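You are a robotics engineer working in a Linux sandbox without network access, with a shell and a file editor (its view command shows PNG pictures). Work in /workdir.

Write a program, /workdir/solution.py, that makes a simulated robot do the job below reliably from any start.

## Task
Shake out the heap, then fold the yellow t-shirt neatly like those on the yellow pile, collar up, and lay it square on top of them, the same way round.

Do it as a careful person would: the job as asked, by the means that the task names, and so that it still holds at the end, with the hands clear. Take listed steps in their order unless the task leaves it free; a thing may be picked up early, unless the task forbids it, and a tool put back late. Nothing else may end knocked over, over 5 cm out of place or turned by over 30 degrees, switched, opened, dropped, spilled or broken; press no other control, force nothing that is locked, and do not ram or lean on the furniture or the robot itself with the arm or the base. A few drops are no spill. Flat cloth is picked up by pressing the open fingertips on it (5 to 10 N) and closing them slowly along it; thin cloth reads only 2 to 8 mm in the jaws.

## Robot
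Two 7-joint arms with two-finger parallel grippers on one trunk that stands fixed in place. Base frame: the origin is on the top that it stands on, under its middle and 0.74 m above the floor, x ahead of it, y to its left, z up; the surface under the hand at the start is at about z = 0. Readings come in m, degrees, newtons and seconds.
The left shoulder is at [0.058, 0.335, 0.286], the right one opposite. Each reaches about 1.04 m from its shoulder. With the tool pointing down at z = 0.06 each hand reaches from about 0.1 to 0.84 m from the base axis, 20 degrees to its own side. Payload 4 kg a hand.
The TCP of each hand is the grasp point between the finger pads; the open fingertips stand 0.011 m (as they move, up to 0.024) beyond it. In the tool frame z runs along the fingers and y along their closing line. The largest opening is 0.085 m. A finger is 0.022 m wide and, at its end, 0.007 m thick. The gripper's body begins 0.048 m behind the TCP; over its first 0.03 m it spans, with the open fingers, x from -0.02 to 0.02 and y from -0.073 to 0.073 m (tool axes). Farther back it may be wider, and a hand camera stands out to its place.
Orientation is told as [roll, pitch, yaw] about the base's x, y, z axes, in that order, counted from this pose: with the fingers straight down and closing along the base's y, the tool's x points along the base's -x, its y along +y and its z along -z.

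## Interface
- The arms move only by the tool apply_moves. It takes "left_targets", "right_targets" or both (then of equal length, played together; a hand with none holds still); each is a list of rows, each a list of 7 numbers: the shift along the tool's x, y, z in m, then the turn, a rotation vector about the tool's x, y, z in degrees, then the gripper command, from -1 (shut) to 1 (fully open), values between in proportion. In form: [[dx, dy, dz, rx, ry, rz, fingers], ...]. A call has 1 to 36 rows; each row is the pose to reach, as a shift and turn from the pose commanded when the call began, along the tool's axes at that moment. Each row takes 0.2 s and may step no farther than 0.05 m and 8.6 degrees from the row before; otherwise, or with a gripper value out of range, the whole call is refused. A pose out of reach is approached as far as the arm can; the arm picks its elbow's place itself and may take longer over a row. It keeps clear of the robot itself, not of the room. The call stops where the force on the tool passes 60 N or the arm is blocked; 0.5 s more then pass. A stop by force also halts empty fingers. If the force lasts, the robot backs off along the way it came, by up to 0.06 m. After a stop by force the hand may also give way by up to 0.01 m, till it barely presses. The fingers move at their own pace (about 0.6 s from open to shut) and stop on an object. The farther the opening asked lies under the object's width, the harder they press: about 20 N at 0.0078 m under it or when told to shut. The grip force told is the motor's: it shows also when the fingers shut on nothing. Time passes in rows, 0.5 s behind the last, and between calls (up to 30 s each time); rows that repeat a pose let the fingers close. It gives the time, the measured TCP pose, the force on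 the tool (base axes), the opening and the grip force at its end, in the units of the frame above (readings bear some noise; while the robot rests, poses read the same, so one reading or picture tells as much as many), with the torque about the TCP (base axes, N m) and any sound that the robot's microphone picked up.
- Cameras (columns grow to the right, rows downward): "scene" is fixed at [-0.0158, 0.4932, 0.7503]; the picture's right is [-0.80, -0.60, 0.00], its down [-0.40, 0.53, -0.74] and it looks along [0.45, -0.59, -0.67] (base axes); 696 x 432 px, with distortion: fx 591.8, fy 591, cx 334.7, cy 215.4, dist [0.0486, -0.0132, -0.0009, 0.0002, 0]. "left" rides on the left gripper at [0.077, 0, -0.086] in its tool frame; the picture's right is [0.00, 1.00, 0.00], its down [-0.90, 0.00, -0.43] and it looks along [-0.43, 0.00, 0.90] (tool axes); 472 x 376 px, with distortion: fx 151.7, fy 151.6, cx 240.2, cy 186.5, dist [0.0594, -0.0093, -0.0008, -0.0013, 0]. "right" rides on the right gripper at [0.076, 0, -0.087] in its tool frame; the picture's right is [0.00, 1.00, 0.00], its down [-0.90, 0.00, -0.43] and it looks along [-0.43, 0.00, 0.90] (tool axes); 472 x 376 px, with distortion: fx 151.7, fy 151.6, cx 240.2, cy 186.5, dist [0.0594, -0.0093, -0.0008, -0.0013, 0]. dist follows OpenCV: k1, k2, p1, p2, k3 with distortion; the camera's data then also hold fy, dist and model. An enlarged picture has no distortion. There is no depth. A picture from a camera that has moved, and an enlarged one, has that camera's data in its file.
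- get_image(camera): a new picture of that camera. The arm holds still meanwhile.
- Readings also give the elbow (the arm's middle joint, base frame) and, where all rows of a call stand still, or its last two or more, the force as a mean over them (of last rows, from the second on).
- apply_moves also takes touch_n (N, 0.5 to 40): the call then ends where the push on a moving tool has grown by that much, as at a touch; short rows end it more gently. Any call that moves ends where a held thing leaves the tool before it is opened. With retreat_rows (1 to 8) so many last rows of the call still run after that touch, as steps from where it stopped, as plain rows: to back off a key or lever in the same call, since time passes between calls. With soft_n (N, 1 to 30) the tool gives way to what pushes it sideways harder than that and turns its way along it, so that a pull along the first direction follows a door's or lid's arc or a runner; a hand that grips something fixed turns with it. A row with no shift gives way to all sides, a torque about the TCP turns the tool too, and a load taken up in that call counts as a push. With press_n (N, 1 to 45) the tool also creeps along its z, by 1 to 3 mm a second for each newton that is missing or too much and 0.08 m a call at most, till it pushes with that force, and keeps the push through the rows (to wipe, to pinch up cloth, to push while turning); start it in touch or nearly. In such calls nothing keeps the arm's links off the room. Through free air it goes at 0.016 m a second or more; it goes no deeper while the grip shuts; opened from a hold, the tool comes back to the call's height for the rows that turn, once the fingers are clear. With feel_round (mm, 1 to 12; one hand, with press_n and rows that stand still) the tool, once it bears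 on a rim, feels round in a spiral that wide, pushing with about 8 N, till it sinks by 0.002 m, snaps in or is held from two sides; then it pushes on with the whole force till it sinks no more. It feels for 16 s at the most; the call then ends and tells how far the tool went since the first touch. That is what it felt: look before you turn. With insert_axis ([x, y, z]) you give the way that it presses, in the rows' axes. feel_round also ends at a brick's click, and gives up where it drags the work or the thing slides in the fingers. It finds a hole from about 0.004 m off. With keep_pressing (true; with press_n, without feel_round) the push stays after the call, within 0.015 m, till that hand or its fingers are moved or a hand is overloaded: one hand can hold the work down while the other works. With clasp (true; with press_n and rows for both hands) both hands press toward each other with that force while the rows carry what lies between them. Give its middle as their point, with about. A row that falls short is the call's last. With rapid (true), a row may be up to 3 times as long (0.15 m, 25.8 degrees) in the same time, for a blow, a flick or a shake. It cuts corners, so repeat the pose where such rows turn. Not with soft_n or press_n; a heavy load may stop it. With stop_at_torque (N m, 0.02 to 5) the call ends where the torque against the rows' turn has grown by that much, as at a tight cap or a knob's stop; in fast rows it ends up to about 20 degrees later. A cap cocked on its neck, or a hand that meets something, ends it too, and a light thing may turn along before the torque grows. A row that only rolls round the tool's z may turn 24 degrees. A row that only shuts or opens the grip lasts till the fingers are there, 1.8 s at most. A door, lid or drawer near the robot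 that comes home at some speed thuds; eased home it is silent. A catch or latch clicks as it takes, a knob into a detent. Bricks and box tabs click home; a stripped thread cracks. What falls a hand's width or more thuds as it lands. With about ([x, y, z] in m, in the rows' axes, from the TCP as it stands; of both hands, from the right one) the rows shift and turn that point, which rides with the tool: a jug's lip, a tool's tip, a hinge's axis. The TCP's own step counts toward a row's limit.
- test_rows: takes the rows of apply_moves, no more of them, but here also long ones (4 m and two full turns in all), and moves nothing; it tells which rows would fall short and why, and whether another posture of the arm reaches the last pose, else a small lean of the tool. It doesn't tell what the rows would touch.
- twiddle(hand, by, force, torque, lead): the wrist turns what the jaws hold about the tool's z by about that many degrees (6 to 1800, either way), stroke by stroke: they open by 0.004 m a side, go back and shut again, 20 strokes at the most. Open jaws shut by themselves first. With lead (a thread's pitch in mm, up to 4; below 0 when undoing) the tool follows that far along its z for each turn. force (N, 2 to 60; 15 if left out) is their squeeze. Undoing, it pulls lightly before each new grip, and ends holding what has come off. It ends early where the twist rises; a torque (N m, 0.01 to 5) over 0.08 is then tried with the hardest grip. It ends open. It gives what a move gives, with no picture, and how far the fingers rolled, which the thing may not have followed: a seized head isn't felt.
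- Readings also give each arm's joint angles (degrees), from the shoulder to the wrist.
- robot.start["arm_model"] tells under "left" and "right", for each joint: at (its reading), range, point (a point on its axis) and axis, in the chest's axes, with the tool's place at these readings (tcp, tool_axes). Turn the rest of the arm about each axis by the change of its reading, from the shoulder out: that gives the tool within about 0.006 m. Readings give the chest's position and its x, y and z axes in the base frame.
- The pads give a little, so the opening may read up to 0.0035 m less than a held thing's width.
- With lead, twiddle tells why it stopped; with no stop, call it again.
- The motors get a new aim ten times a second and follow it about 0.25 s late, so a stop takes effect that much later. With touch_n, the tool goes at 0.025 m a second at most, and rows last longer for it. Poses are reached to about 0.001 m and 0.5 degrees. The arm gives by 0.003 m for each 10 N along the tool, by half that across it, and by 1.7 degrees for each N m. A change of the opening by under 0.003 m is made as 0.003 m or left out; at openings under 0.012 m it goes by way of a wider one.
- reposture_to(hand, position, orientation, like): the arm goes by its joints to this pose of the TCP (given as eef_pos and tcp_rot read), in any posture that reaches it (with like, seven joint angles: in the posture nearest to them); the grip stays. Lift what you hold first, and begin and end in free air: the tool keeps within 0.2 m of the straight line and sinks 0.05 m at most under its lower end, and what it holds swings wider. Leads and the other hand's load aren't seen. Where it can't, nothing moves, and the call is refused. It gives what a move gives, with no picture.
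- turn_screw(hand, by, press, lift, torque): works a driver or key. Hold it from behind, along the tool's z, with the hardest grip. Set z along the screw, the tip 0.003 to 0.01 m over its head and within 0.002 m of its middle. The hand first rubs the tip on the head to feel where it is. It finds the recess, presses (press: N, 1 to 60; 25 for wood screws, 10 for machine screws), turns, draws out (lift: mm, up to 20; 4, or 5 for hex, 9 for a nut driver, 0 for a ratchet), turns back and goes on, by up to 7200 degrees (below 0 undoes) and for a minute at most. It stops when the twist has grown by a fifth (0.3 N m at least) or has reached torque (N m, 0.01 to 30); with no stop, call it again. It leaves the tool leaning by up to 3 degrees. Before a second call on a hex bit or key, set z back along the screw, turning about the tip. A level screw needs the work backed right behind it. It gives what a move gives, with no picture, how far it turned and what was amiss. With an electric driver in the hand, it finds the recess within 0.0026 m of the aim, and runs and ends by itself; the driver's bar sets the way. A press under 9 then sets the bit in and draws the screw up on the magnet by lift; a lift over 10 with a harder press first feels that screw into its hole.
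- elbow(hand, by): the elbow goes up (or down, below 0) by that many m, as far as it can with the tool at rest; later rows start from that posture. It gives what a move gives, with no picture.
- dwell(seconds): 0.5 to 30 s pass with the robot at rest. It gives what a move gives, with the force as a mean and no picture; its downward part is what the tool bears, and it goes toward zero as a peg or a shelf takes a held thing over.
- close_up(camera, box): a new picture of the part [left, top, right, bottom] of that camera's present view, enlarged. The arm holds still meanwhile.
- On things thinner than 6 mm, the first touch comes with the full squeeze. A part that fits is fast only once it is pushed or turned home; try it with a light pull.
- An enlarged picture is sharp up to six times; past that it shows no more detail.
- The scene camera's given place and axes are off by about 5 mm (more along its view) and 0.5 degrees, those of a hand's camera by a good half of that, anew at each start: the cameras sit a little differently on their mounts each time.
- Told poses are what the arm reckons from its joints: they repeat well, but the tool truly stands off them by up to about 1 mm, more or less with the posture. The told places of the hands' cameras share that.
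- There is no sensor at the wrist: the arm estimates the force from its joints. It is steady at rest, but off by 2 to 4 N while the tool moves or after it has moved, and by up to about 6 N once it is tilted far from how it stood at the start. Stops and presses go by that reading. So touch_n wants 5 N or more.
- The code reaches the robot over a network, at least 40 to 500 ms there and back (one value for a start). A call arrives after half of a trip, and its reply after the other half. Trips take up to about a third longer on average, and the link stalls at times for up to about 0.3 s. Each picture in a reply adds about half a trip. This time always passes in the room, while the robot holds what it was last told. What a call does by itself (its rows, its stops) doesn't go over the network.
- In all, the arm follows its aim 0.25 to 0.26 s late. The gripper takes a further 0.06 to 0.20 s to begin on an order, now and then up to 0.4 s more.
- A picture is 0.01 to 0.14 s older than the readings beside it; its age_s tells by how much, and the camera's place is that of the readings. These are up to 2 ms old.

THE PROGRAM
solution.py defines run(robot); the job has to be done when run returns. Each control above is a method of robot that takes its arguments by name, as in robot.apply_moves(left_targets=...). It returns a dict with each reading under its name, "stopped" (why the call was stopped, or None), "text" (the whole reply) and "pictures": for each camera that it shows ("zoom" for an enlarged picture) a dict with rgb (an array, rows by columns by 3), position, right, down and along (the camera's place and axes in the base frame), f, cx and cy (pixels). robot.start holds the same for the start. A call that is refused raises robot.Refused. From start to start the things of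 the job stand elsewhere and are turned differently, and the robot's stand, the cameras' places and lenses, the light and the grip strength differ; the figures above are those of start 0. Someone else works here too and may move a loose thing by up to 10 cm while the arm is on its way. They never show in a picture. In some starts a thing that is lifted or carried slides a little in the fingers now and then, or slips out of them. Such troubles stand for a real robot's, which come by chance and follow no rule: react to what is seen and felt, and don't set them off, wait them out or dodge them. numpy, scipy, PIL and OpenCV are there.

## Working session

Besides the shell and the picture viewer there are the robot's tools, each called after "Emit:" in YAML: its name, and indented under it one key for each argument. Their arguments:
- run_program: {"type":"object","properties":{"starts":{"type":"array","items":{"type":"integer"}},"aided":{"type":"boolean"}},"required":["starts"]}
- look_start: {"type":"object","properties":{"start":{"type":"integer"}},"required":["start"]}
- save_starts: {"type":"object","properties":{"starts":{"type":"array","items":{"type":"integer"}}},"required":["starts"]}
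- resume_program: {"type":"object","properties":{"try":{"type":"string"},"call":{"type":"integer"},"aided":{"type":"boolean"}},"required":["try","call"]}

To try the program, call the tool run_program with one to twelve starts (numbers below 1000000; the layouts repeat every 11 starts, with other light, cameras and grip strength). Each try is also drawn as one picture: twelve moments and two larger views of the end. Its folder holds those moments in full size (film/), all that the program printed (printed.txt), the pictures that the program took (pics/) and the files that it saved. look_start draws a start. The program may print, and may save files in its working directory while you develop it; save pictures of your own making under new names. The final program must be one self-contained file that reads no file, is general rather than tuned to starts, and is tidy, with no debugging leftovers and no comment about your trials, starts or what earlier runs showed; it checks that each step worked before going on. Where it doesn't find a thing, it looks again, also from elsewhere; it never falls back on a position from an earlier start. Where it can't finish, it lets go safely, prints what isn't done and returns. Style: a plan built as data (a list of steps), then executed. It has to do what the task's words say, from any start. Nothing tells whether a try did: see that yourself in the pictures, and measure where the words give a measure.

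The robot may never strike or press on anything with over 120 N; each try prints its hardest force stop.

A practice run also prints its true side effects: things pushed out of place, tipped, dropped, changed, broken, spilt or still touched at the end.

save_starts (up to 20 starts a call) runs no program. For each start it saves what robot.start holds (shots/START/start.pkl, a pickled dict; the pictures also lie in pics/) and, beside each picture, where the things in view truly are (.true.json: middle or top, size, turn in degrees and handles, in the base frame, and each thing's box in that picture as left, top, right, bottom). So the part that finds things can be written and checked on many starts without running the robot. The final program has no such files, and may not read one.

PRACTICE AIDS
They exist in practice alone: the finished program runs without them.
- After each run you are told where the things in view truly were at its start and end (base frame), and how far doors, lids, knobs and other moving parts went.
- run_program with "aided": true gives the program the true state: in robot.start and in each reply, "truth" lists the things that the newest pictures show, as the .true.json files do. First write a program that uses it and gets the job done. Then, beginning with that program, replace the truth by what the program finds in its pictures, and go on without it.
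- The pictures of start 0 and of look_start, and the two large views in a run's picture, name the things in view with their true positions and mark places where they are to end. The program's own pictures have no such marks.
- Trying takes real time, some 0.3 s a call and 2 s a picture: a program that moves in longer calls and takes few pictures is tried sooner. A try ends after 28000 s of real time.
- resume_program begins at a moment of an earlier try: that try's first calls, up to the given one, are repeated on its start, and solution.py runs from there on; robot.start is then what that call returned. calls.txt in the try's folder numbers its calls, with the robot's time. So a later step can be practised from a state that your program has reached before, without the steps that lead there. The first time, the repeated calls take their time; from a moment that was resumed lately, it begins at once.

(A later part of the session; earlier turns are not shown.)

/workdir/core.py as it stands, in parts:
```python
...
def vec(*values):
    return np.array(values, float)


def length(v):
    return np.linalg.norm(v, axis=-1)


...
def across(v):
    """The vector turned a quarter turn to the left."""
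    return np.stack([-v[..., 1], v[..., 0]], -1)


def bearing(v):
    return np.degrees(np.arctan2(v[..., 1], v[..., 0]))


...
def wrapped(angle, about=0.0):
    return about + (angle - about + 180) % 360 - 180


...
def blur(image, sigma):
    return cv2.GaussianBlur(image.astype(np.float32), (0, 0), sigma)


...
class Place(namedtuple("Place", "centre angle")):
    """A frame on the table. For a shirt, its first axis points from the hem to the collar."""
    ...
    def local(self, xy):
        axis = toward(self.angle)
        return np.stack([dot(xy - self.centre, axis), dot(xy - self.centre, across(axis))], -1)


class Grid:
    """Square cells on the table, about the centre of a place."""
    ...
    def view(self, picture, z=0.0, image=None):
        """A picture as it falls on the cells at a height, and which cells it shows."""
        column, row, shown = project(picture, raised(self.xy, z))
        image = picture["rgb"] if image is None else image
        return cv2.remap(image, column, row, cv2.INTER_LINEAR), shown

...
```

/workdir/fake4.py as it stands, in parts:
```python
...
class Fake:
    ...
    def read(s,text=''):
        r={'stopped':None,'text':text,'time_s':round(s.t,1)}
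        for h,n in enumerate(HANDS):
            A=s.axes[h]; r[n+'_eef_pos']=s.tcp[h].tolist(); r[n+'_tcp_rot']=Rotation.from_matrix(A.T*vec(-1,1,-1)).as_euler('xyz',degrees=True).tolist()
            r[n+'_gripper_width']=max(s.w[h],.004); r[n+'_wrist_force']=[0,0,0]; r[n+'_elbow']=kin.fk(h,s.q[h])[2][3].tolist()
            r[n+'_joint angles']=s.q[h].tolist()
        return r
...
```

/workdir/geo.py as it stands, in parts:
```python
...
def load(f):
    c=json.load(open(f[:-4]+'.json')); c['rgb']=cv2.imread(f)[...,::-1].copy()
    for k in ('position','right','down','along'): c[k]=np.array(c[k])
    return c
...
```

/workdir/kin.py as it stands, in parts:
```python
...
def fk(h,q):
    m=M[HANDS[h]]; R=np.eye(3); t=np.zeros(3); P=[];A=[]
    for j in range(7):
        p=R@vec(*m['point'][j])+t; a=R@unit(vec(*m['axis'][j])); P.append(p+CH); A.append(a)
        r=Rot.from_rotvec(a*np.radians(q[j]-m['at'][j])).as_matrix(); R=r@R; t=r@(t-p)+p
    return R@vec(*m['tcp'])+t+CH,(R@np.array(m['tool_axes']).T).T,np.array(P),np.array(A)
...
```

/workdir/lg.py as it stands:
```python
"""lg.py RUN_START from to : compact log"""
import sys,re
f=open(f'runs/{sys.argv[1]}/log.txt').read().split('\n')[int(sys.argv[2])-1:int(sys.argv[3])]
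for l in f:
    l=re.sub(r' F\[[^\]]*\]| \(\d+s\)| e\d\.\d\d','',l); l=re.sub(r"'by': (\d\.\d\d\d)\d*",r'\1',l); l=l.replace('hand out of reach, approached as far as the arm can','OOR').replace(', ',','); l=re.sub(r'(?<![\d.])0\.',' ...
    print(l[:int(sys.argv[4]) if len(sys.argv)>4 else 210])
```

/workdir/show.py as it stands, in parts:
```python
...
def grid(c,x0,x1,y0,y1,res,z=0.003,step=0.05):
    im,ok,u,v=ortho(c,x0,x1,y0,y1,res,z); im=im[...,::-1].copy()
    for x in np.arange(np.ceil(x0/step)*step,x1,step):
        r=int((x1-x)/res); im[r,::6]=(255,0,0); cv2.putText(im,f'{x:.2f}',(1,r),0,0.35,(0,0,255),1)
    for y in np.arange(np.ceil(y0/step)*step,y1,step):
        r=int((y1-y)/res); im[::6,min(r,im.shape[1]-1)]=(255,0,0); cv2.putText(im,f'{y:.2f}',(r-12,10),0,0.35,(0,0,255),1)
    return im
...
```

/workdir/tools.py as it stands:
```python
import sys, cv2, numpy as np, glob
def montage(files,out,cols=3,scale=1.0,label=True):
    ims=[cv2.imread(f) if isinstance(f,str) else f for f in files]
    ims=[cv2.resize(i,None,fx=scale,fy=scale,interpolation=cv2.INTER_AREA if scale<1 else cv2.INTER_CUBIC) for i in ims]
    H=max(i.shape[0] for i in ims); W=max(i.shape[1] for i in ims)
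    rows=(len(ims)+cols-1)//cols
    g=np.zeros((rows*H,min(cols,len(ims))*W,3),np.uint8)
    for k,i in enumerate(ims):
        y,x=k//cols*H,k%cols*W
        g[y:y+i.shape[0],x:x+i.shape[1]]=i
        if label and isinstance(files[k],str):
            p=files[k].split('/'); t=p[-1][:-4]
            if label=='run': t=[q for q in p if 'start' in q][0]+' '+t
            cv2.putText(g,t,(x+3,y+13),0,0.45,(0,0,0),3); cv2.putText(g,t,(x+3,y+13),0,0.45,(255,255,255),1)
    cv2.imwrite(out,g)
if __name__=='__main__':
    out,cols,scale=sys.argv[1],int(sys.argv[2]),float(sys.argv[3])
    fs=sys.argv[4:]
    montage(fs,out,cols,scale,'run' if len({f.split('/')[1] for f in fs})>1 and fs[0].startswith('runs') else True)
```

View /workdir/tmp/m.png

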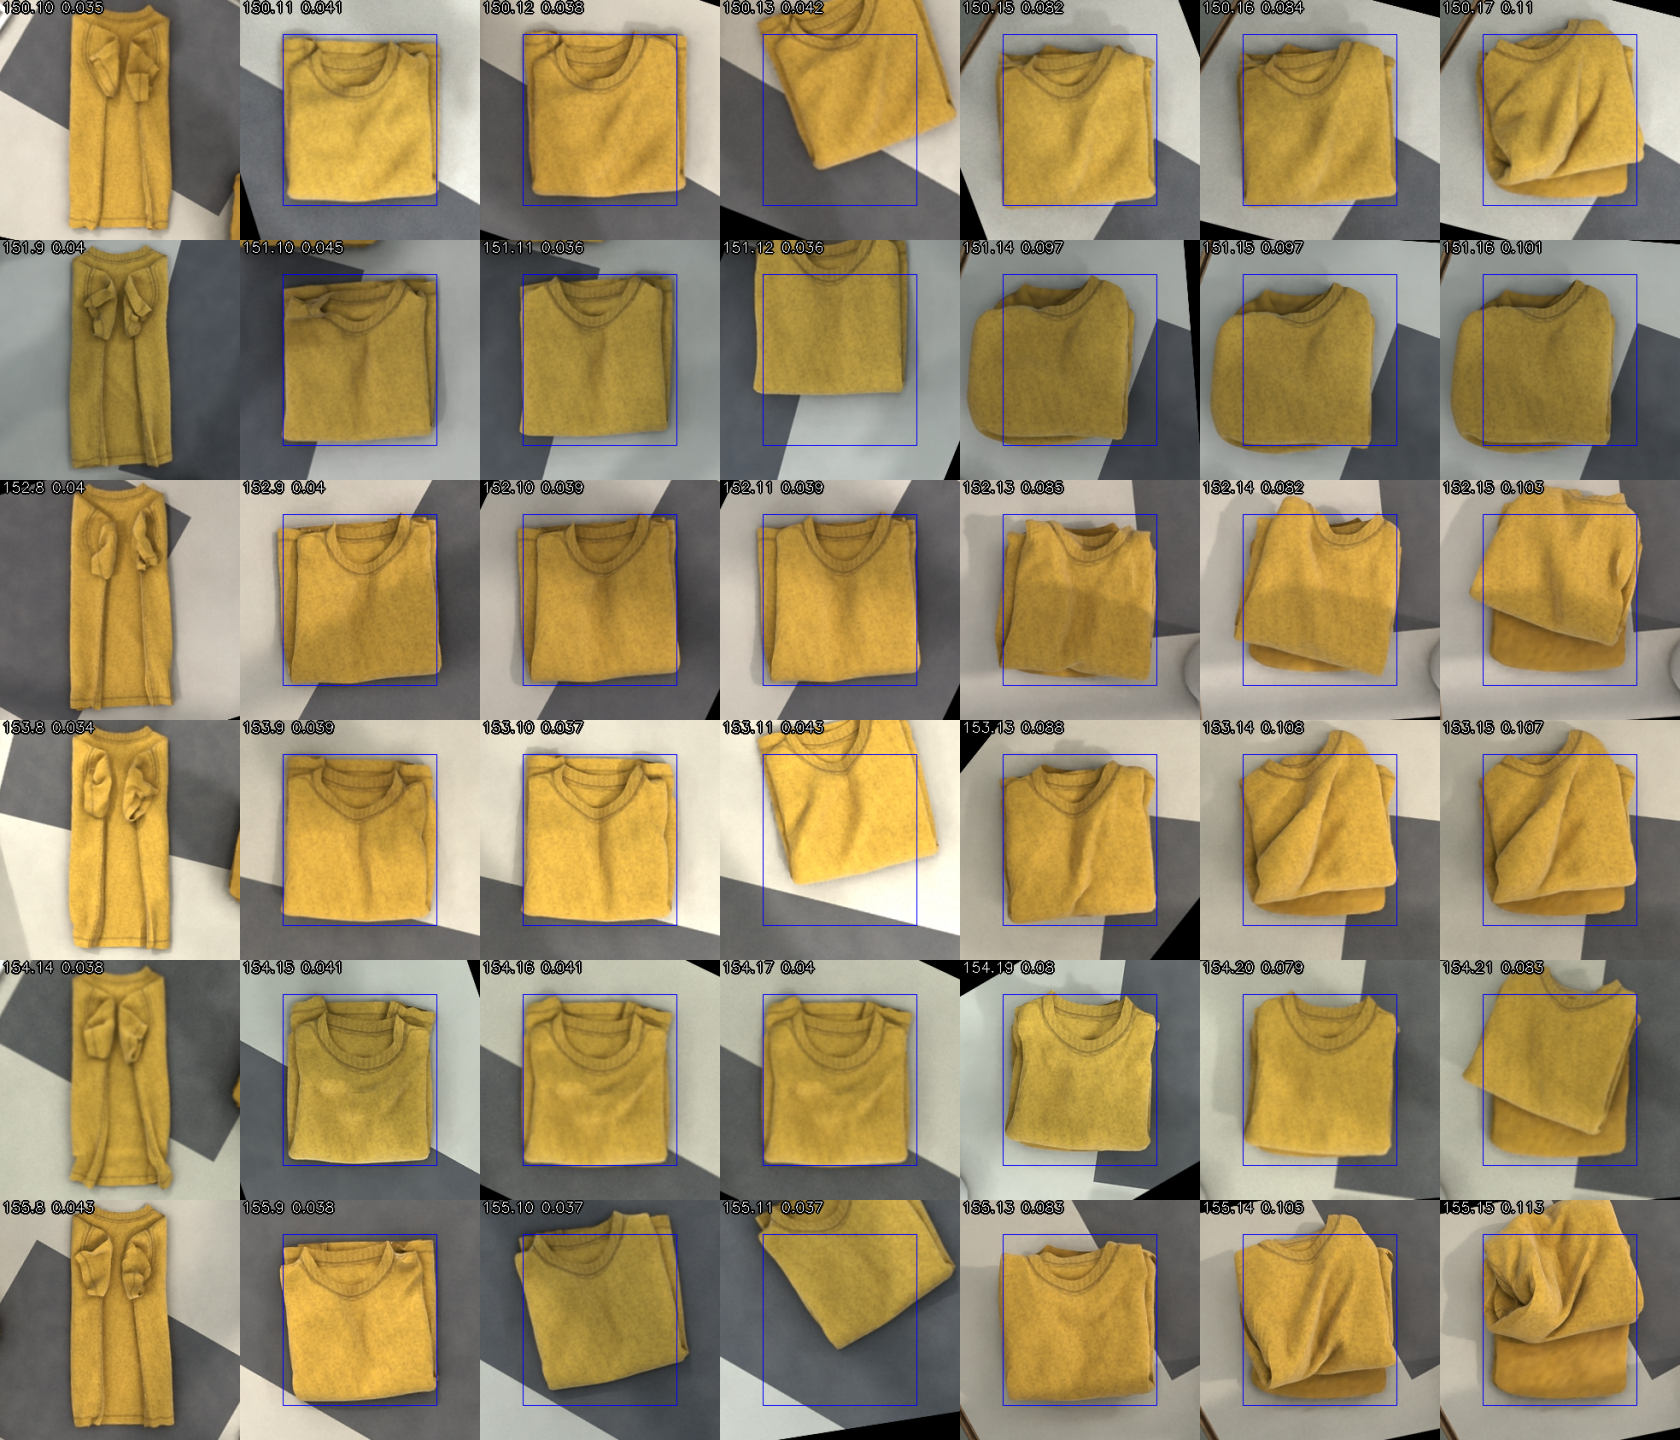

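```bash
cd /workdir; export OMP_NUM_THREADS=1; python3 fin2.py 024 7 156 157 159 160; a=$(grep -n "== STEP find the pile again" runs/024_start151/log.txt | cut -d: -f1); python3 lg.py 024_start151 $a $((a+50)) 250 | grep -v drift
```

```text
== STEP find the pile again t 331.1
> look [.307,.254] .150 .030 P([.408,.115],105) 
  #146 apply 6  t333.9  l [.259,.27,.316] w.0851 J[-18,-15,-24,116,-7,78,14] | r [.271,-.379,.403] w.0851 J[36,-18,32,101,10,95,-5] |
  #148 truth [[.358,.184,.016],[.423,.205,.009],[.483,.115,.011],[.387,.079,.008]] [.39,.194,.007] .28 .036
< look O([.299,.276],.0282,True)
> rectangle 
< rectangle (P([.301,.276],23),[.193,.166])
< neckline_contrast .076022625
< neckline_contrast .009088516
< neckline_contrast .010296345
< neckline_contrast .01240921
< as_folded P([.301,.276],23)
== STEP lay the shirt on the pile t 333.9
> take [[.339,.105],[.465,.173]] ([-.261,.965],.042,7,.005,.000,7) (136.177,(0,1),(195.154,195.154)) 
  strain 3.2 bend- 6 at 13 of 14 [[.33,.13,.01,190.83,3.05,-8.32],[.46,.19,.01,177.21,-7.92,-1.6]]
  #149 apply 18  t339.7  l [.331,.131,.033] w.0429 J[18,34,-18,133,32,9,-74] | r [.461,.195,.034] w.0426 J[53,69,8,39,-13,79,-49] |
  #150 apply 11 {'press_n': 7} t342.7  l [.335,.119,.033] w.0072 J[19,34,-18,132,31,10,-75] | r [.463,.185,.032] w.0065 J[52,68,8,41,-13,78,-48] |
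< take [[.336,.116],[.46,.185]]
  strain 3.0 bend- 6 at 0 of 18 [[.34,.12,.01,190.79,3.02,-7.78],[.46,.18,.01,177.43,-7.89,-1.53]]
  #151 apply 30  t349.7  l [.187,.304,.234] w.003 J[-16,8,-13,124,-6,80,90] | r [.245,.169,.229] w.0049 J[59,52,12,50,-34,106,-130] |
  #152 apply 10  t352.5  l [.342,.37,.079] w.003 J[-19,47,-8,99,-1,74,93] | r [.392,.23,.083] w.0049 J[52,67,14,41,-36,86,-128] |
  #153 apply 3  t353.9  l [.326,.367,.092] w.0399 J[-19,44,-8,102,-1,73,93] | r [.373,.228,.092] w.0407 J[54,64,14,46,-36,84,-128] |
  #154 apply 4  t355.5  l [.351,.379,.183] w.0399 J[-19,37,-7,93,-2,90,93] | r [.39,.222,.186] w.0407 J[52,58,14,40,-36,92,-130] |
> look [.301,.276] .170 .050 
  #155 apply 16  t360.4  l [.287,.323,.343] w.0399 J[-12,-11,-11,110,-2,82,67] | r [.271,-.38,.405] w.0407 J[31,-17,29,101,8,95,1] |
  #157 truth [[.31,.222,.042],[.38,.236,.042],[.311,.205,.06],[.243,.295,.051]] [.366,.3,.043] .27 .097
< look O([.298,.282],.0327,True)
> rectangle 
< rectangle (P([.302,.286],17),[.207,.192])
< neckline_contrast .13685131
< neckline_contrast .010644436
< neckline_contrast .011030197
< neckline_contrast .01930523
< as_folded P([.302,.286],17)
  #158 apply 2  t363.0  l [.214,.29,.343] w.0399 J[-10,-22,-14,116,-5,86,62] | r [.27,-.38,.405] w.0407 J[31,-17,29,101,8,95,1] |
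  #160 truth [[.31,.222,.042],[.38,.236,.042],[.311,.205,.06],[.243,.295,.051]] [.366,.3,.043] .27 .097
STROKE .068
stroke cost Hold(cost=np.float64(.03186395030636467),hands=(0,),yaws=(np.float64(202.79652404785156),))
  #161 apply 14  t367.5  l [.32,.283,.107] w.0851 J[-12,18,-26,135,15,30,-49] | r [.27,-.379,.404] w.0407 J[30,-17,28,101,8,94,-2] |
  #162 apply 7  t369.7  l [.42,.326,.082] w.0851 J[-23,42,-28,102,12,59,-32] | r [.27,-.379,.404] w.0407 J[30,-17,28,101,8,94,-2] |
> look [.301,.276] .170 .050 
  #163 apply 8  t372.2  l [.252,.261,.343] w.0851 J[-32,-19,-33,111,-10,85,-15] | r [.27,-.38,.405] w.0407 J[30,-17,28,101,8,95,-2] |
  #165 truth [[.31,.222,.042],[.38,.236,.042],[.311,.205,.06],[.243,.295,.051]] [.366,.3,.043] .27 .097
< look O([.291,.276],.0327,True)
STROKE .06
stroke cost Hold(cost=np.float64(.03164937618404993),hands=(0,),yaws=(np.float64(202.79652404785156),))
  #166 apply 6  t375.0  l [.319,.283,.099] w.0851 J[-18,21,-34,135,23,30,-57] | r [.27,-.38,.404] w.0407 J[30,-17,28,101,8,94,-2] |
  #167 apply 7  t377.1  l [.42,.326,.074] w.0851 J[-27,45,-35,102,18,59,-38] | r [.271,-.379,.404] w.0407 J[30,-17,28,101,8,94,-2] |
> look [.301,.276] .170 .050 
  #168 apply 8  t379.7  l [.252,.261,.343] w.0851 J[-43,-21,-38,111,-13,86,-8] | r [.27,-.38,.404] w.0407 J[30,-17,28,101,8,95,-2] |
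  #170 truth [[.31,.222,.042],[.38,.237,.042],[.311,.206,.06],[.243,.295,.051]] [.367,.299,.042] .27 .101
```

```bash
cd /workdir; a=$(grep -n "== STEP shake" runs/024_start168/log.txt | head -1| cut -d: -f1); python3 lg.py 024_start168 $((a-12)) $((a+60)) 230
```

```text
  drift 0 of 3 2.9 bend+ 5 [[6,-17,8,104,2,93,2],[26,-51,-31,113,-23,114,-12]]
  #23 elbow 0 {'hand': 'right',.090} t25.6  l [.23,.322,.389] w.0852 J[7,-20,3,107,1,93,-2] | r [-.025,-.264,.362] w.0852 J[121,-27,-4,115,-5,96,-88] |
  #24 apply 3  t26.8  l [.27,.381,.404] w.0852 J[5,-14,13,100,3,94,8] | r [-.124,-.238,.343] w.0852 J[125,-15,-19,111,-5,84,-93] |
  #26 truth [[-.124,-.281,.002],[-.177,-.242,.002],[-.156,-.176,.002],[-.061,-.231,.001]] [-.135,-.194,.038] .2 .098
< look O([-.103,-.235],.0209,True)
> rectangle 
< rectangle (P([-.108,-.229],38),[.171,.165])
< neckline_contrast .019072533
< neckline_contrast .018391132
< neckline_contrast .026242733
< neckline_contrast .04587555
zone P([.49,.19],165)
== STEP shake out the heap t 26.8
> take [[-.103,-.235]] (None,.055,0,.001,.033,0) (1.892,(0),(None)) 
  drift 4 of 15 6.3 wallR15 210 [[21,-19,-24,117,-9,82,-5],[121,-33,5,116,-3,100,-77]]
  #27 apply 5  t55.0  l [.18,.223,.342] w.0552 J[17,-21,-13,115,-5,86,-1] | r [-.018,-.263,.364] w.0852 J[122,-28,0,116,-5,96,-79] |
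  drift 0 of 11 6.4 wallR15 210 [[21,-19,-24,117,-9,82,-5],[121,-33,5,116,-3,100,-77]]
  SAFE part [[.17,.21,.31,148.63,-1.16,-.08],[-.01,-.27,.34,222.63,-2.96,-5.62]]
  #28 apply 1  t55.9  l [.168,.206,.335] w.0552 J[18,-21,-16,116,-7,85,-2] | r [-.006,-.268,.366] w.0852 J[122,-30,1,116,-5,97,-79] |
  drift 0 of 11 6.3 wallR15 210 [[21,-19,-24,117,-9,82,-5],[121,-33,5,116,-3,100,-77]]
  SAFE part [[.16,.2,.31,147.6,-1.21,-.08],[-.0,-.27,.34,222.26,-3.03,-5.57]]
  #29 apply 1  t57.4  l [.166,.2,.334] w.0552 J[19,-21,-18,116,-7,84,-2] | r [-.003,-.269,.367] w.0852 J[121,-30,2,116,-4,98,-78] |
  drift 0 of 11 6.3 wallR15 210 [[21,-19,-24,117,-9,82,-5],[121,-33,5,116,-3,100,-77]]
  #30 elbow 0 {'hand': 'left',.006} t58.6  l [.166,.2,.334] w.0552 J[27,-20,-13,116,-5,84,-6] | r [-.003,-.269,.367] w.0852 J[121,-30,2,116,-4,98,-78] |
  drift 0 of 11 6.3 wallR15 210 [[30,-18,-19,117,-7,81,-9],[121,-33,5,116,-3,100,-77]]
  SAFE part None
  drift 0 of 15 6.0 wallR15 210 [[30,-18,-19,117,-7,81,-9],[120,-33,4,114,-2,100,-78]]
  SAFE part None
  drift 0 of 19 4.1 wallR15 210 [[29,-18,-18,117,-7,81,-9],[121,-31,4,114,-1,98,-77]]
  SAFE part None
! go Trouble('the arms found no way')
> put_down 
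  #31 apply 3  t60.6  l [.166,.199,.334] w.0303 J[27,-20,-13,116,-5,84,-6] | r [-.001,-.27,.367] w.0303 J[121,-31,2,116,-4,98,-78] |
  strain 1.5 wallR15 210 at 0 of 3 [[.17,.2,.31,147.5,-1.05,-.16],[-.0,-.27,.34,222.3,-3.02,-5.45]]
  drift 0 of 2 4.4 wallR15 210 [[27,-20,-12,109,-5,92,-6],[122,-31,4,108,-5,105,-77]]
  SAFE part None
  strain 1.5 wallR15 210 at 0 of 4 [[.17,.2,.31,147.5,-1.05,-.16],[-.0,-.27,.34,222.3,-3.02,-5.45]]
  drift 0 of 3 5.7 wallR15 210 [[27,-20,-12,109,-5,92,-6],[122,-32,4,108,-5,104,-77]]
  SAFE part None
  strain 1.5 wallR15 210 at 0 of 5 [[.17,.2,.31,147.5,-1.05,-.16],[-.0,-.27,.34,222.3,-3.02,-5.45]]
  drift 0 of 4 4.6 wallR15 210 [[27,-20,-12,113,-5,88,-6],[122,-31,4,112,-5,101,-77]]
  SAFE part None
! go Trouble('the arms found no way')
> look [-.103,-.235] .200 .030 P([.157,.142],-40) 
  strain 1.5 wallR15 210 at 0 of 7 [[.17,.2,.31,147.5,-1.05,-.16],[-.0,-.27,.34,222.3,-3.02,-5.45]]
  drift 0 of 6 3.0 wallR15 210 [[27,-20,-13,116,-5,84,-6],[122,-30,3,116,-5,98,-77]]
  #32 apply 1  t61.8  l [.166,.199,.334] w.0303 J[27,-20,-13,116,-5,84,-6] | r [-.001,-.27,.367] w.0303 J[122,-30,3,116,-5,98,-77] |
  #33 apply 6  t63.8  l [.27,.38,.403] w.0303 J[13,-15,18,101,5,94,5] | r [-.13,-.278,.385] w.0303 J[126,-18,-24,105,-8,92,-88] |
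  #35 truth [[-.124,-.281,.002],[-.177,-.242,.002],[-.156,-.176,.002],[-.061,-.231,.001]] [-.135,-.194,.038] .2 .098
< look O([-.102,-.236],.0210,True)
> take [[-.102,-.236]] (None,.055,0,.001,.020,0) (1.775,(0),(None)) 
  drift 10 of 26 7.6 wallR15 210 [[34,-6,-39,114,-4,73,-26],[120,-34,5,114,5,100,-77]]
  #36 apply 8  t67.0  l [.125,.118,.304] w.0552 J[33,-12,-32,115,-6,76,-21] | r [.024,-.246,.372] w.0303 J[121,-29,1,114,2,99,-81] |
  drift 0 of 16 7.9 wallR15 210 [[35,-6,-38,114,-4,73,-26],[121,-34,5,114,6,100,-78]]
  SAFE part [[.12,.11,.28,137.54,-.36,1.23],[.04,-.25,.35,218.2,3.26,-1.13]]
  #37 apply 1  t67.8  l [.121,.109,.3] w.0552 J[33,-10,-33,115,-6,75,-22] | r [.034,-.247,.376] w.0303 J[120,-30,2,114,3,99,-81] |
  drift 0 of 16 7.9 wallR15 210 [[35,-6,-38,114,-4,73,-26],[121,-34,5,114,5,100,-78]]
  SAFE part None
! go Trouble('the arms found no way')
> put_down 
  #38 apply 3  t69.8  l [.122,.109,.3] w.0303 J[33,-10,-33,115,-6,75,-22] | r [.036,-.249,.376] w.0303 J[120,-31,1,114,3,99,-81] |
  strain 2.1 wallR15 210 at 0 of 3 [[.12,.11,.28,137.8,-.75,.95],[.04,-.25,.35,218.05,3.39,-.78]]
  drift 0 of 2 3.0 wallR15 210 [[33,-12,-31,108,-6,83,-20],[121,-30,2,106,3,106,-80]]
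  #39 apply 2  t70.8  l [.122,.109,.345] w.0303 J[33,-12,-31,108,-6,83,-20] | r [.034,-.249,.42] w.0303 J[121,-30,2,105,3,107,-80] |
  drift 0 of 1 9.5 wallR15 210 [[33,-12,-30,98,-6,94,-20],[121,-35,2,96,3,110,-80]]
  SAFE part None
  drift 0 of 2 10.6 wallR15 210 [[33,-12,-30,103,-6,89,-20],[121,-36,3,102,2,107,-80]]
  SAFE part None
  drift 0 of 2 10.8 wallR15 210 [[33,-12,-30,103,-6,89,-20],[121,-37,3,102,3,106,-80]]
  SAFE part None
! go Trouble('the arms found no way')
> look [-.102,-.236] .200 .030 P([.157,.142],-40) 
  drift 0 of 8 3.0 wallR15 210 [[33,-12,-31,108,-7,83,-20],[121,-30,3,105,3,107,-80]]
```

View /workdir/tmp/m.png

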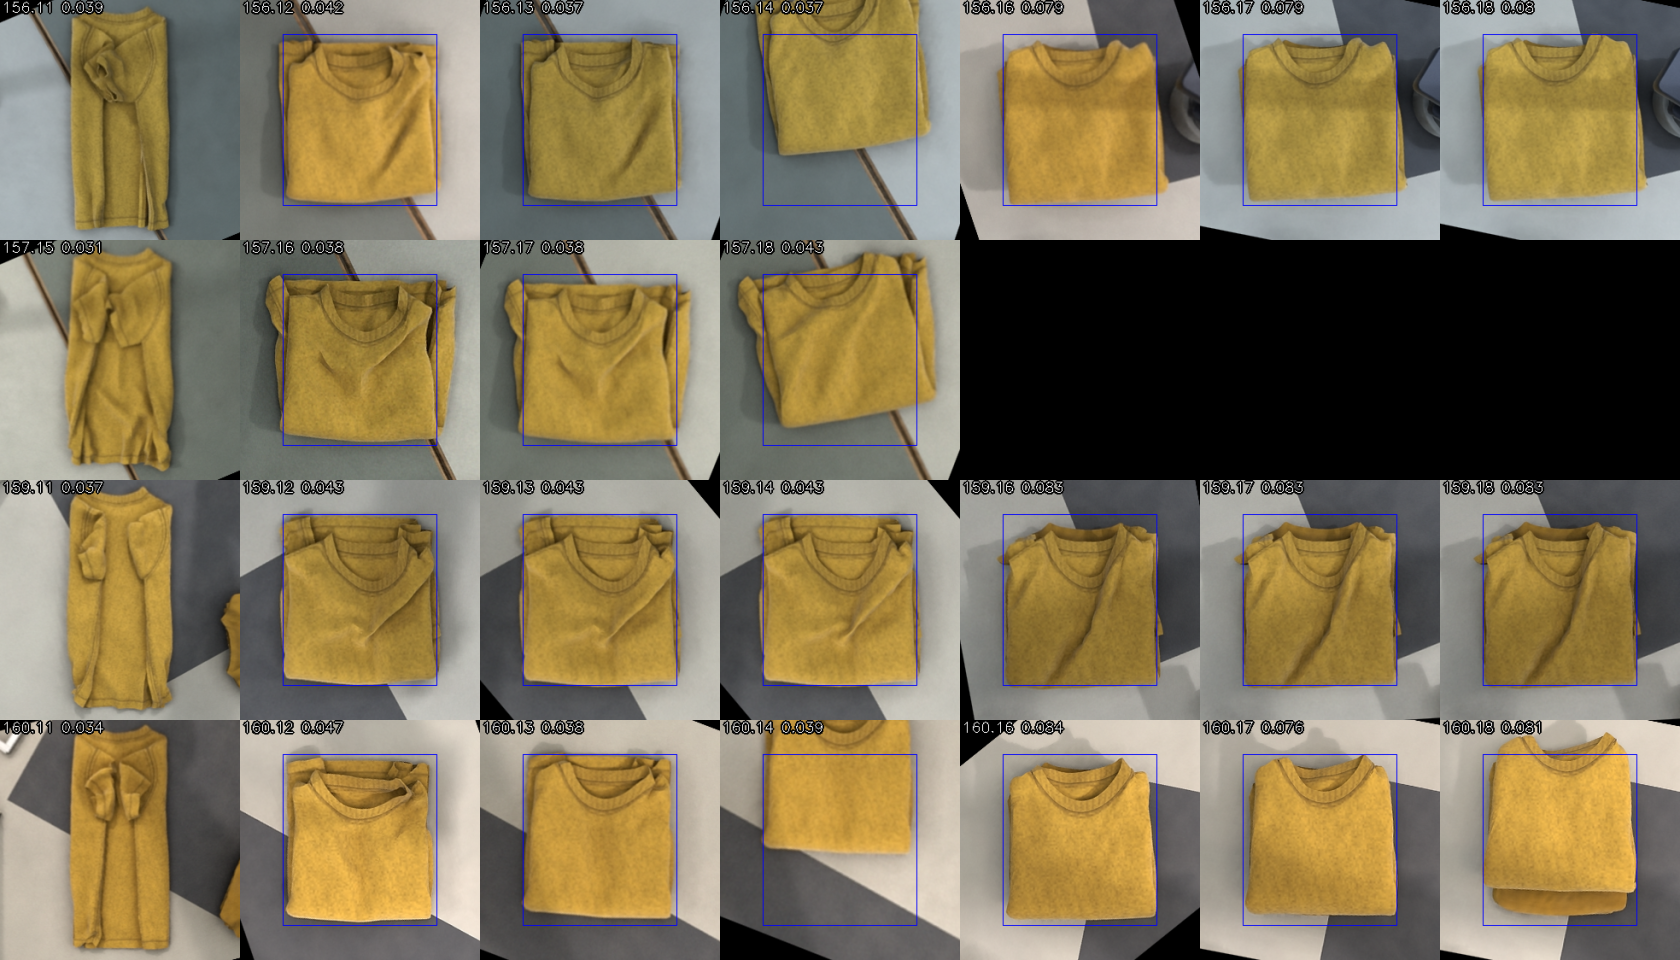

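```bash
cd /workdir; cat > wd.py <<'E'
import sys,glob,re
for run in sys.argv[2:]:
  for d in sorted(glob.glob(f'runs/{run}_start*')):
    on=False; row=[]
    for l in open(d+'/log.txt'):
        if l.startswith('== STEP') or l.startswith('> look'):
            if row: print(d[5:],' '.join(row))
            row=[]; on=l.startswith('== STEP '+sys.argv[1])
        w=re.findall(r' w(\d\.\d+)',l)
        if on and len(w)==2 and min(map(float,w))<.02:
            s=('P' if 'press_n' in l else '')+'%.1f/%.1f'%tuple(1000*float(x) for x in w)
            if not row or row[-1]!=s: row.append(s)
E
python3 wd.py 'lay the' 023 024
```

```text
023_start137 P4.9/6.8 50.5/6.8 P7.2/6.8 6.8/6.1 6.5/6.1
023_start138 P4.5/7.6 50.1/7.6 P6.7/7.6 6.4/7.3 6.4/6.7
023_start139 P6.1/6.8 4.0/6.5
023_start140 P4.4/5.3 50.0/5.3 P8.0/5.3 7.6/4.4
023_start141 P7.1/8.8 6.8/6.8 6.5/6.5
023_start142 P4.9/4.6 P8.8/7.3 7.7/6.3
023_start143 P5.9/5.3 3.3/2.3
023_start144 P6.1/8.0 5.5/7.6 5.5/7.2 5.1/6.8 5.1/6.5 5.1/6.1
023_start145 P4.8/5.5 49.9/5.5 P6.4/5.5 6.4/5.5 5.9/5.3
023_start146 P5.2/7.5 4.9/6.4
023_start147 P10.0/6.0 7.9/5.3
024_start150 P7.7/8.8 4.0/8.3 4.0/7.2
024_start151 P7.2/6.5 3.0/4.9
024_start152 P6.3/6.3 4.6/5.6
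024_start153 P8.5/8.8 6.0/8.0
024_start154 P4.7/8.0 50.0/8.0 P8.5/8.0 6.7/6.5
024_start155 P7.6/9.6 6.0/6.4
024_start156 P7.5/8.3 6.0/7.5 6.0/7.3
024_start159 P5.2/6.4 2.3/5.2
024_start160 P6.5/7.7 5.3/6.8 5.3/6.5
```

```bash
cd /workdir; export OMP_NUM_THREADS=1; cat > t_st.py <<'E'
import sys,glob,pickle,re,time
from core import *
from tools import montage
def heights(grid,pictures,levels):
    details=[blur(l,0.7)-blur(l,3) for l in map(brightness,pictures)]
    scores=[]
    for z in levels:
        a,b=(grid.view(p,z,d)[0] for p,d in zip(pictures,details))
        scores.append(blur(a*b,3)/np.sqrt(blur(a*a,3)*blur(b*b,3)+1e-12))
    scores=ndimage.gaussian_filter(np.array(scores),(0.7,2,2))
    return levels[scores.argmax(0)],scores.max(0)
if __name__=='__main__':
  ims=[]
  for f in sorted(glob.glob(f'runs/024_start*/pair_{sys.argv[1]}_*.pkl')):
    a,b,t=pickle.load(open(f,'rb')); log=open(f.rsplit('/',1)[0]+'/log.txt').read()
    m=re.findall(r'STEP find the pile again.*?as_folded P\(\[([-\d.]+), ([-\d.]+)\],(-?\d+)\)',log,re.S)[-1]; pile=Place(vec(float(m[0]),float(m[1])),float(m[2]))
    g=Grid(pile,.14,.001); t0=time.time(); z,s=heights(g,(a,b),np.arange(-0.01,0.12,0.002))
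    rgb=g.view(a,.06)[0]; col=cv2.applyColorMap(np.clip((z-.03)/.07*255,0,255).astype('u1'),cv2.COLORMAP_JET); col[s<.4]//=4
    inner=(abs(pile.local(g.xy))<(.07,.065)).all(-1)
    print(f[14:17],t['top_z'],np.quantile(z[inner],[.02,.25,.5,.75,.98]).round(3),np.quantile(s[inner],[.1,.5]).round(2),round(time.time()-t0,1))
    im=np.ascontiguousarray(rgb[::-1,::-1,::-1]); cv2.putText(im,f[14:17]+' '+str(t['top_z']),(2,14),0,.5,(0,0,255),1); ims+=[im,col[::-1,::-1]]
  montage(ims,'tmp/m.png',6,1)
E
python3 t_st.py final
```

```text
150 0.082 [0.05  0.06  0.066 0.07  0.074] [0.54 0.7 ] 0.9
151 0.097 [0.06  0.066 0.076 0.08  0.094] [0.76 0.85] 0.6
152 0.085 [0.056 0.072 0.076 0.078 0.084] [0.74 0.85] 0.6
153 0.088 [0.048 0.064 0.068 0.07  0.082] [0.77 0.86] 0.6
154 0.08 [0.054 0.062 0.066 0.07  0.074] [0.76 0.89] 0.7
155 0.083 [0.058 0.064 0.068 0.072 0.08 ] [0.79 0.85] 0.6
156 0.079 [0.052 0.066 0.068 0.072 0.078] [0.8  0.86] 0.6
159 0.083 [0.05  0.06  0.068 0.07  0.08 ] [0.77 0.86] 0.6
160 0.084 [0.064 0.07  0.072 0.074 0.078] [0.79 0.84] 0.5
```

View /workdir/tmp/m.png

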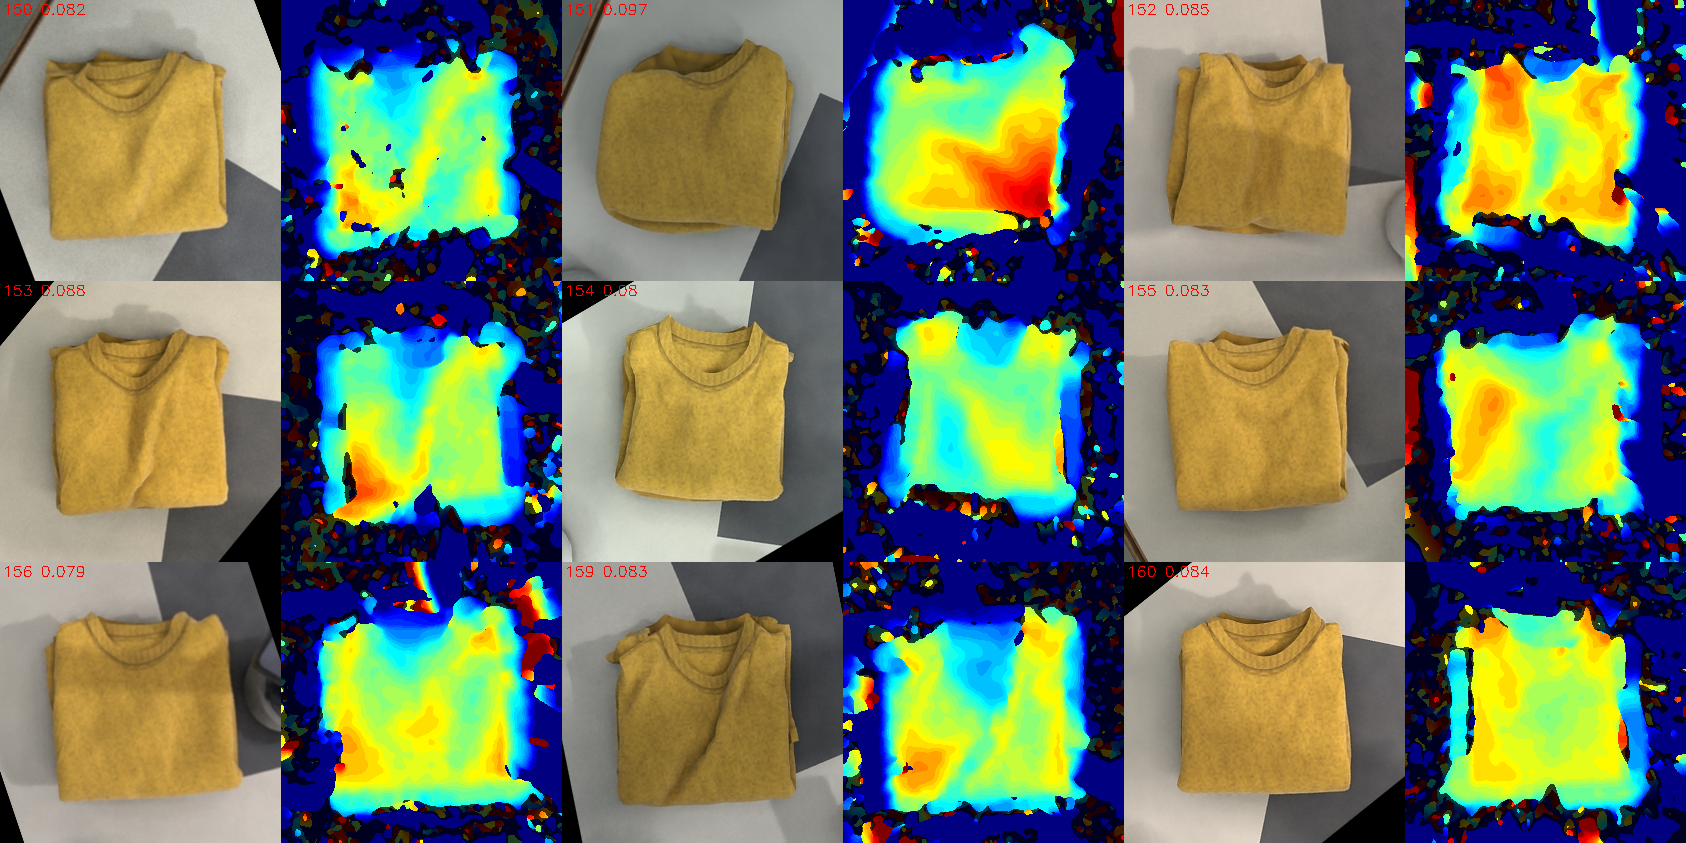

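```bash
cd /workdir; export OMP_NUM_THREADS=1; cat hf.py; cat > pl.py <<'E'
import sys,glob,re
from core import *
import kin
for run in sys.argv[2:]:
  for d in sorted(glob.glob(f'runs/{run}_start*')):
    on=False; first=False
    for l in open(d+'/log.txt'):
        if l.startswith('== STEP'): on=first=l.startswith('== STEP '+sys.argv[1])
        if on and l.startswith('> take'): v=[float(x) for x in re.findall(r'-?\d+\.\d+',l)]; out=vec(*v[4:6]); pts=vec(*v[:4]).reshape(2,2)
        if on and first and 'press_n' in l:
            first=False; s=d[5:]
            for h,(p,F,w,J) in enumerate(re.findall(r'[lr] (\[[^\]]*\]) F(\[[^\]]*\]) w([\d.]+) J(\[[^\]]*\])',l)):
                tcp,ax,_,_=kin.fk(h,vec(*eval(J))); z=ax[2]; p=vec(*eval(p)); tip=p+.024*z; k=length(pts-tip[:2]).argmin()
                s+=f" | w{float(w)*1000:4.1f} along {np.degrees(z[:2]@out):4.0f} side {np.degrees(z[:2]@across(out)):4.0f} yaw {wrapped(2*(bearing(ax[1,:2])-bearing(out)))/2:4.0f} tip {(tip[:2]-pts[k])@out*1000:3.0f} {(tip[:2]-pts[k])@across(out)*1000:3.0f} z{tip[2]*1000:2.0f} F{F:11}"
            print(s)
E
python3 pl.py 'lay the' 023 024; echo; python3 pl.py 'fold the collar' 023 024
```

```text
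"""hf.py RUN STEPWORD: poses in a step (fingertips along/across grip's outward, lean)"""
import sys,glob,re,kin
from core import *
for d in sorted(glob.glob(f'runs/{sys.argv[1]}_start*')):
    step=''; out=None
    for l in open(d+'/log.txt'):
        if l.startswith('== STEP'): step=l[8:]; out=None
        if not step.startswith(sys.argv[2]): continue
        if l.startswith('> take'):
            v=[float(x) for x in re.findall(r'-?\d+\.\d+',l)]; P=Place(vec(*v[:4]).reshape(2,2).mean(0),bearing(vec(*v[4:6]))); out=0; print(d[-3:],l.strip()[-45:],P.centre.round(2),round(P.angle))
        if l.startswith('> look'): out=None
        if out is not None and ' apply ' in l:
            if 'press_n' in l: out=1
            if out:
                s=''
                for h,(q,w) in enumerate(zip(re.findall(r'J(\[[^\]]*\])',l),re.findall(r' w([-\d.]+)',l))):
                    tcp,ax,_,_=kin.fk(h,vec(*eval(q))); tcp=vec(*eval(re.findall(r' [lr] (\[[^\]]*\])',l)[h])); tip=tcp+ax[2]*.024
                    s+=f" | {(P.local(tip[:2])*1000).round().astype(int)} z{tip[2]*1000:.0f} lean{np.degrees(np.arcsin(Place(vec(0,0),P.angle).local(ax[2,:2]))).round().astype(int)} w{w}"
                print('   ',l.split()[2],s)
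023_start137 | w 4.9 along   -7 side   -6 yaw    1 tip   9   0 z 8 F[0,1,7]     | w 6.8 along   -6 side    3 yaw    0 tip  11  -1 z 8 F[0,0,8]    
023_start138 | w 4.5 along   -7 side   -2 yaw   -2 tip   8  -1 z 7 F[4,2,6]     | w 7.6 along   -7 side   -0 yaw    1 tip  10   2 z 7 F[2,-1,6]   
023_start139 | w 6.1 along   -6 side   -6 yaw    0 tip  12  -3 z 6 F[1,0,8]     | w 6.8 along   -7 side    5 yaw    1 tip  10   0 z 8 F[1,1,7]    
023_start140 | w 4.4 along   -7 side   -5 yaw    1 tip   8  -1 z 6 F[3,-1,7]    | w 5.3 along   -7 side    5 yaw   -0 tip   9  -1 z 7 F[3,2,7]    
023_start141 | w 7.1 along   -7 side   -6 yaw    1 tip   9  -1 z 3 F[2,-4,7]    | w 8.8 along   -7 side    5 yaw   -1 tip   7   3 z 7 F[-1,0,6]   
023_start142 | w 4.9 along   -6 side    7 yaw   -2 tip   8   1 z 9 F[4,1,9]     | w 4.6 along   -7 side   15 yaw   -1 tip   7  -0 z 6 F[0,2,7]    
023_start143 | w 5.9 along   -7 side   -6 yaw   -2 tip   8  -1 z 4 F[1,1,8]     | w 5.3 along   -7 side    5 yaw    0 tip  10  -0 z 7 F[1,1,7]    
023_start144 | w 6.1 along   -6 side   -5 yaw   -0 tip  10   1 z 6 F[-1,1,8]    | w 8.0 along   -7 side    5 yaw    0 tip   9   3 z 8 F[2,-2,7]   
023_start145 | w 4.8 along   -6 side   -5 yaw    1 tip  10  -0 z 4 F[2,0,6]     | w 5.5 along   -7 side    5 yaw   -0 tip   9   1 z 7 F[2,-3,6]   
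023_start146 | w 5.2 along   -6 side   -2 yaw    1 tip  11   2 z 3 F[0,-3,7]    | w 7.5 along   -6 side    8 yaw   -0 tip   9   0 z 8 F[2,-2,8]   
023_start147 | w10.0 along   -7 side   -5 yaw    1 tip  11  -1 z 8 F[3,2,8]     | w 6.0 along   -6 side    6 yaw   -1 tip  12   1 z 5 F[2,0,7]    
024_start150 | w 7.7 along   -6 side   -5 yaw    2 tip  10  -2 z 7 F[2,1,6]     | w 8.8 along   -6 side    6 yaw   -1 tip   9  -0 z 6 F[0,1,7]    
024_start151 | w 7.2 along   -8 side   -1 yaw   -4 tip  11  -0 z 9 F[0,1,6]     | w 6.5 along    1 side    8 yaw  -18 tip  12   2 z 8 F[-2,1,8]   
024_start152 | w 6.3 along   -6 side   -5 yaw    1 tip   9  -1 z 5 F[-2,-2,7]   | w 6.3 along   -7 side    5 yaw   -1 tip  10   2 z 7 F[1,-2,8]   
024_start153 | w 8.5 along   -7 side   -2 yaw   -3 tip  11  -0 z 7 F[2,0,8]     | w 8.8 along   -7 side   -5 yaw   -3 tip   7  -2 z 8 F[-2,0,9]   
024_start154 | w 4.7 along   -7 side   -2 yaw   -4 tip  11  -1 z 7 F[2,1,8]     | w 8.0 along   -7 side    0 yaw    0 tip  10   1 z 7 F[-1,0,8]   
024_start155 | w 7.6 along   -9 side   -5 yaw   -2 tip   8  -0 z 6 F[3,0,10]    | w 9.6 along   -7 side  -14 yaw    1 tip   7  -1 z 9 F[0,-2,9]   
024_start156 | w 7.5 along   -4 side    1 yaw    4 tip  11   0 z 8 F[0,-2,6]    | w 8.3 along   -7 side   10 yaw   -2 tip   9   3 z 9 F[0,-2,7]   
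024_start159 | w 5.2 along   -7 side   -4 yaw    2 tip  11  -1 z 6 F[3,4,6]     | w 6.4 along   -7 side    5 yaw   -1 tip  11  -1 z 8 F[2,0,7]    
024_start160 | w 6.5 along   -6 side   -1 yaw   -1 tip  11  -2 z 8 F[1,1,8]     | w 7.7 along   -7 side    0 yaw   -1 tip  13  -3 z 6 F[2,2,7]    

023_start137 | w 5.7 along   -1 side   10 yaw    3 tip   8  -1 z 5 F[0,-2,7]    | w 3.4 along    1 side    0 yaw    8 tip   8   2 z 5 F[-2,0,7]   
023_start138 | w 0.8 along   -7 side   14 yaw   23 tip   9   1 z 4 F[-1,2,7]    | w 2.8 along    6 side    8 yaw  -15 tip  10   1 z 5 F[-1,-2,7]  
023_start139 | w 3.2 along   -0 side    1 yaw    0 tip  11   2 z 5 F[-2,-3,7]   | w 3.6 along    6 side  -18 yaw   12 tip  10   1 z 6 F[-2,0,8]   
023_start140 | w 2.3 along   -5 side   16 yaw   18 tip  10   2 z 3 F[-3,-3,7]   | w 2.1 along    7 side    9 yaw  -16 tip   9   3 z 5 F[-2,-1,7]  
023_start141 | w 4.8 along   -2 side    7 yaw    3 tip   8   0 z 3 F[1,0,6]     | w 6.5 along    4 side   -3 yaw    2 tip  13  -2 z 4 F[-2,1,6]   
023_start142 | w 0.0 along    1 side   -0 yaw    0 tip  11   1 z 4 F[2,1,7]     | w 3.8 along   -0 side   -9 yaw    0 tip   8  -0 z 3 F[0,-2,7]   
023_start143 | w 3.3 along   -1 side    0 yaw   -1 tip   7   2 z 3 F[1,1,7]     | w 3.3 along    3 side  -13 yaw    7 tip   9  -0 z 6 F[-1,0,8]   
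023_start144 | w 3.2 along   -1 side   11 yaw    3 tip   8  -0 z 5 F[-2,2,8]    | w 4.0 along    3 side    1 yaw   -3 tip  10  -2 z 4 F[-1,2,6]   
023_start145 | w 2.0 along    0 side    5 yaw    0 tip  10  -2 z 4 F[0,2,8]     | w 4.0 along    0 side   -5 yaw   -0 tip  12  -3 z 4 F[0,0,7]    
023_start146 | w 1.7 along   -0 side    4 yaw    1 tip   8  -2 z 4 F[0,2,7]     | w 4.1 along    1 side   -6 yaw    2 tip  11  -1 z 5 F[-1,2,7]   
023_start146 | w 4.3 along   -0 side    3 yaw    1 tip   7  -2 z 4 F[-1,4,7]    | w 5.5 along    1 side   -7 yaw   -0 tip  12  -3 z 5 F[0,2,6]    
023_start147 | w 0.0 along    1 side    0 yaw    0 tip   9   1 z 4 F[-2,1,6]    | w 3.2 along    4 side  -17 yaw    9 tip  11  -2 z 7 F[-1,0,8]   
024_start150 | w 3.5 along   -1 side    7 yaw   -0 tip  10   1 z 5 F[0,0,6]     | w 4.0 along   10 side    0 yaw   -8 tip  10   1 z 5 F[-3,-2,9]  
024_start151 | w 3.4 along    4 side   -2 yaw    3 tip  10   1 z 4 F[1,-1,6]    | w 4.2 along    3 side    7 yaw  -13 tip  10  -1 z 4 F[2,-2,8]   
024_start152 | w 3.2 along   -2 side    3 yaw    1 tip   8   0 z 4 F[-2,2,6]    | w 2.8 along    6 side   -7 yaw   13 tip  11  -2 z 5 F[0,2,6]    
024_start153 | w 5.3 along   -0 side   -0 yaw    0 tip   8   2 z 4 F[0,0,10]    | w 3.2 along    8 side  -11 yaw   20 tip  10  -1 z 7 F[-1,0,9]   
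024_start154 | w 3.2 along    0 side    0 yaw    1 tip   8   1 z 4 F[-3,-2,6]   | w 3.2 along    2 side  -14 yaw    5 tip  10  -2 z 7 F[-1,-2,9]  
024_start155 | w 4.0 along    1 side   -0 yaw    1 tip  10   0 z 4 F[2,0,7]     | w 2.7 along   12 side   20 yaw  -25 tip  14   2 z 8 F[0,-1,7]   
024_start156 | w 3.9 along   -0 side    8 yaw    0 tip   8  -0 z 5 F[-1,2,8]    | w 4.4 along    1 side   -6 yaw    1 tip  11  -1 z 5 F[-1,2,7]   
024_start157 | w 6.8 along    0 side    4 yaw    0 tip   9  -0 z 5 F[-2,4,8]    | w 7.1 along   -0 side   -4 yaw    0 tip  11   2 z 4 F[1,2,6]    
024_start159 | w 2.0 along    0 side    7 yaw    1 tip  13  -0 z 4 F[-1,-1,6]   | w 2.9 along    0 side    0 yaw    4 tip   9  -1 z 4 F[-1,-2,7]  
024_start160 | w 2.4 along   -0 side    1 yaw   -1 tip  11   2 z 4 F[-3,-1,7]   | w 2.7 along    6 side  -18 yaw   15 tip  10  -0 z 7 F[-3,-1,9]  
```

```bash
cd /workdir; export OMP_NUM_THREADS=1; cat strip.py; python3 - <<'E'
import glob,cv2,numpy as np
from tools import montage
ims=[]
for k,a,b in ((158,3,19),(157,3,14),(154,3,13)):
    ims+=[cv2.imread(f) for f in sorted(glob.glob(f'runs/024_start{k}/v*.png'))[a-1:b]]
montage(ims,'tmp/m.png',8,.7)
E
```

```text
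"""strip.py RUN [maxcols] [scale] [starts...] : one row of annotated looks per start"""
import sys,glob,cv2,numpy as np
run=sys.argv[1]; cols=int(sys.argv[2]); sc=float(sys.argv[3]); first=int(sys.argv[4]); ds=sorted(glob.glob(f'runs/{run}_start*'))
if len(sys.argv)>5: ds=[d for d in ds if d.split('start')[1] in sys.argv[5:]]
ims=[]
for d in ds:
    fs=sorted(glob.glob(d+'/v*.png')); ims+=[cv2.imread(f) for f in (fs[first:] if first<0 else fs[first-1:])]
from tools import montage
montage(ims,'tmp/m.png',cols,sc)
```

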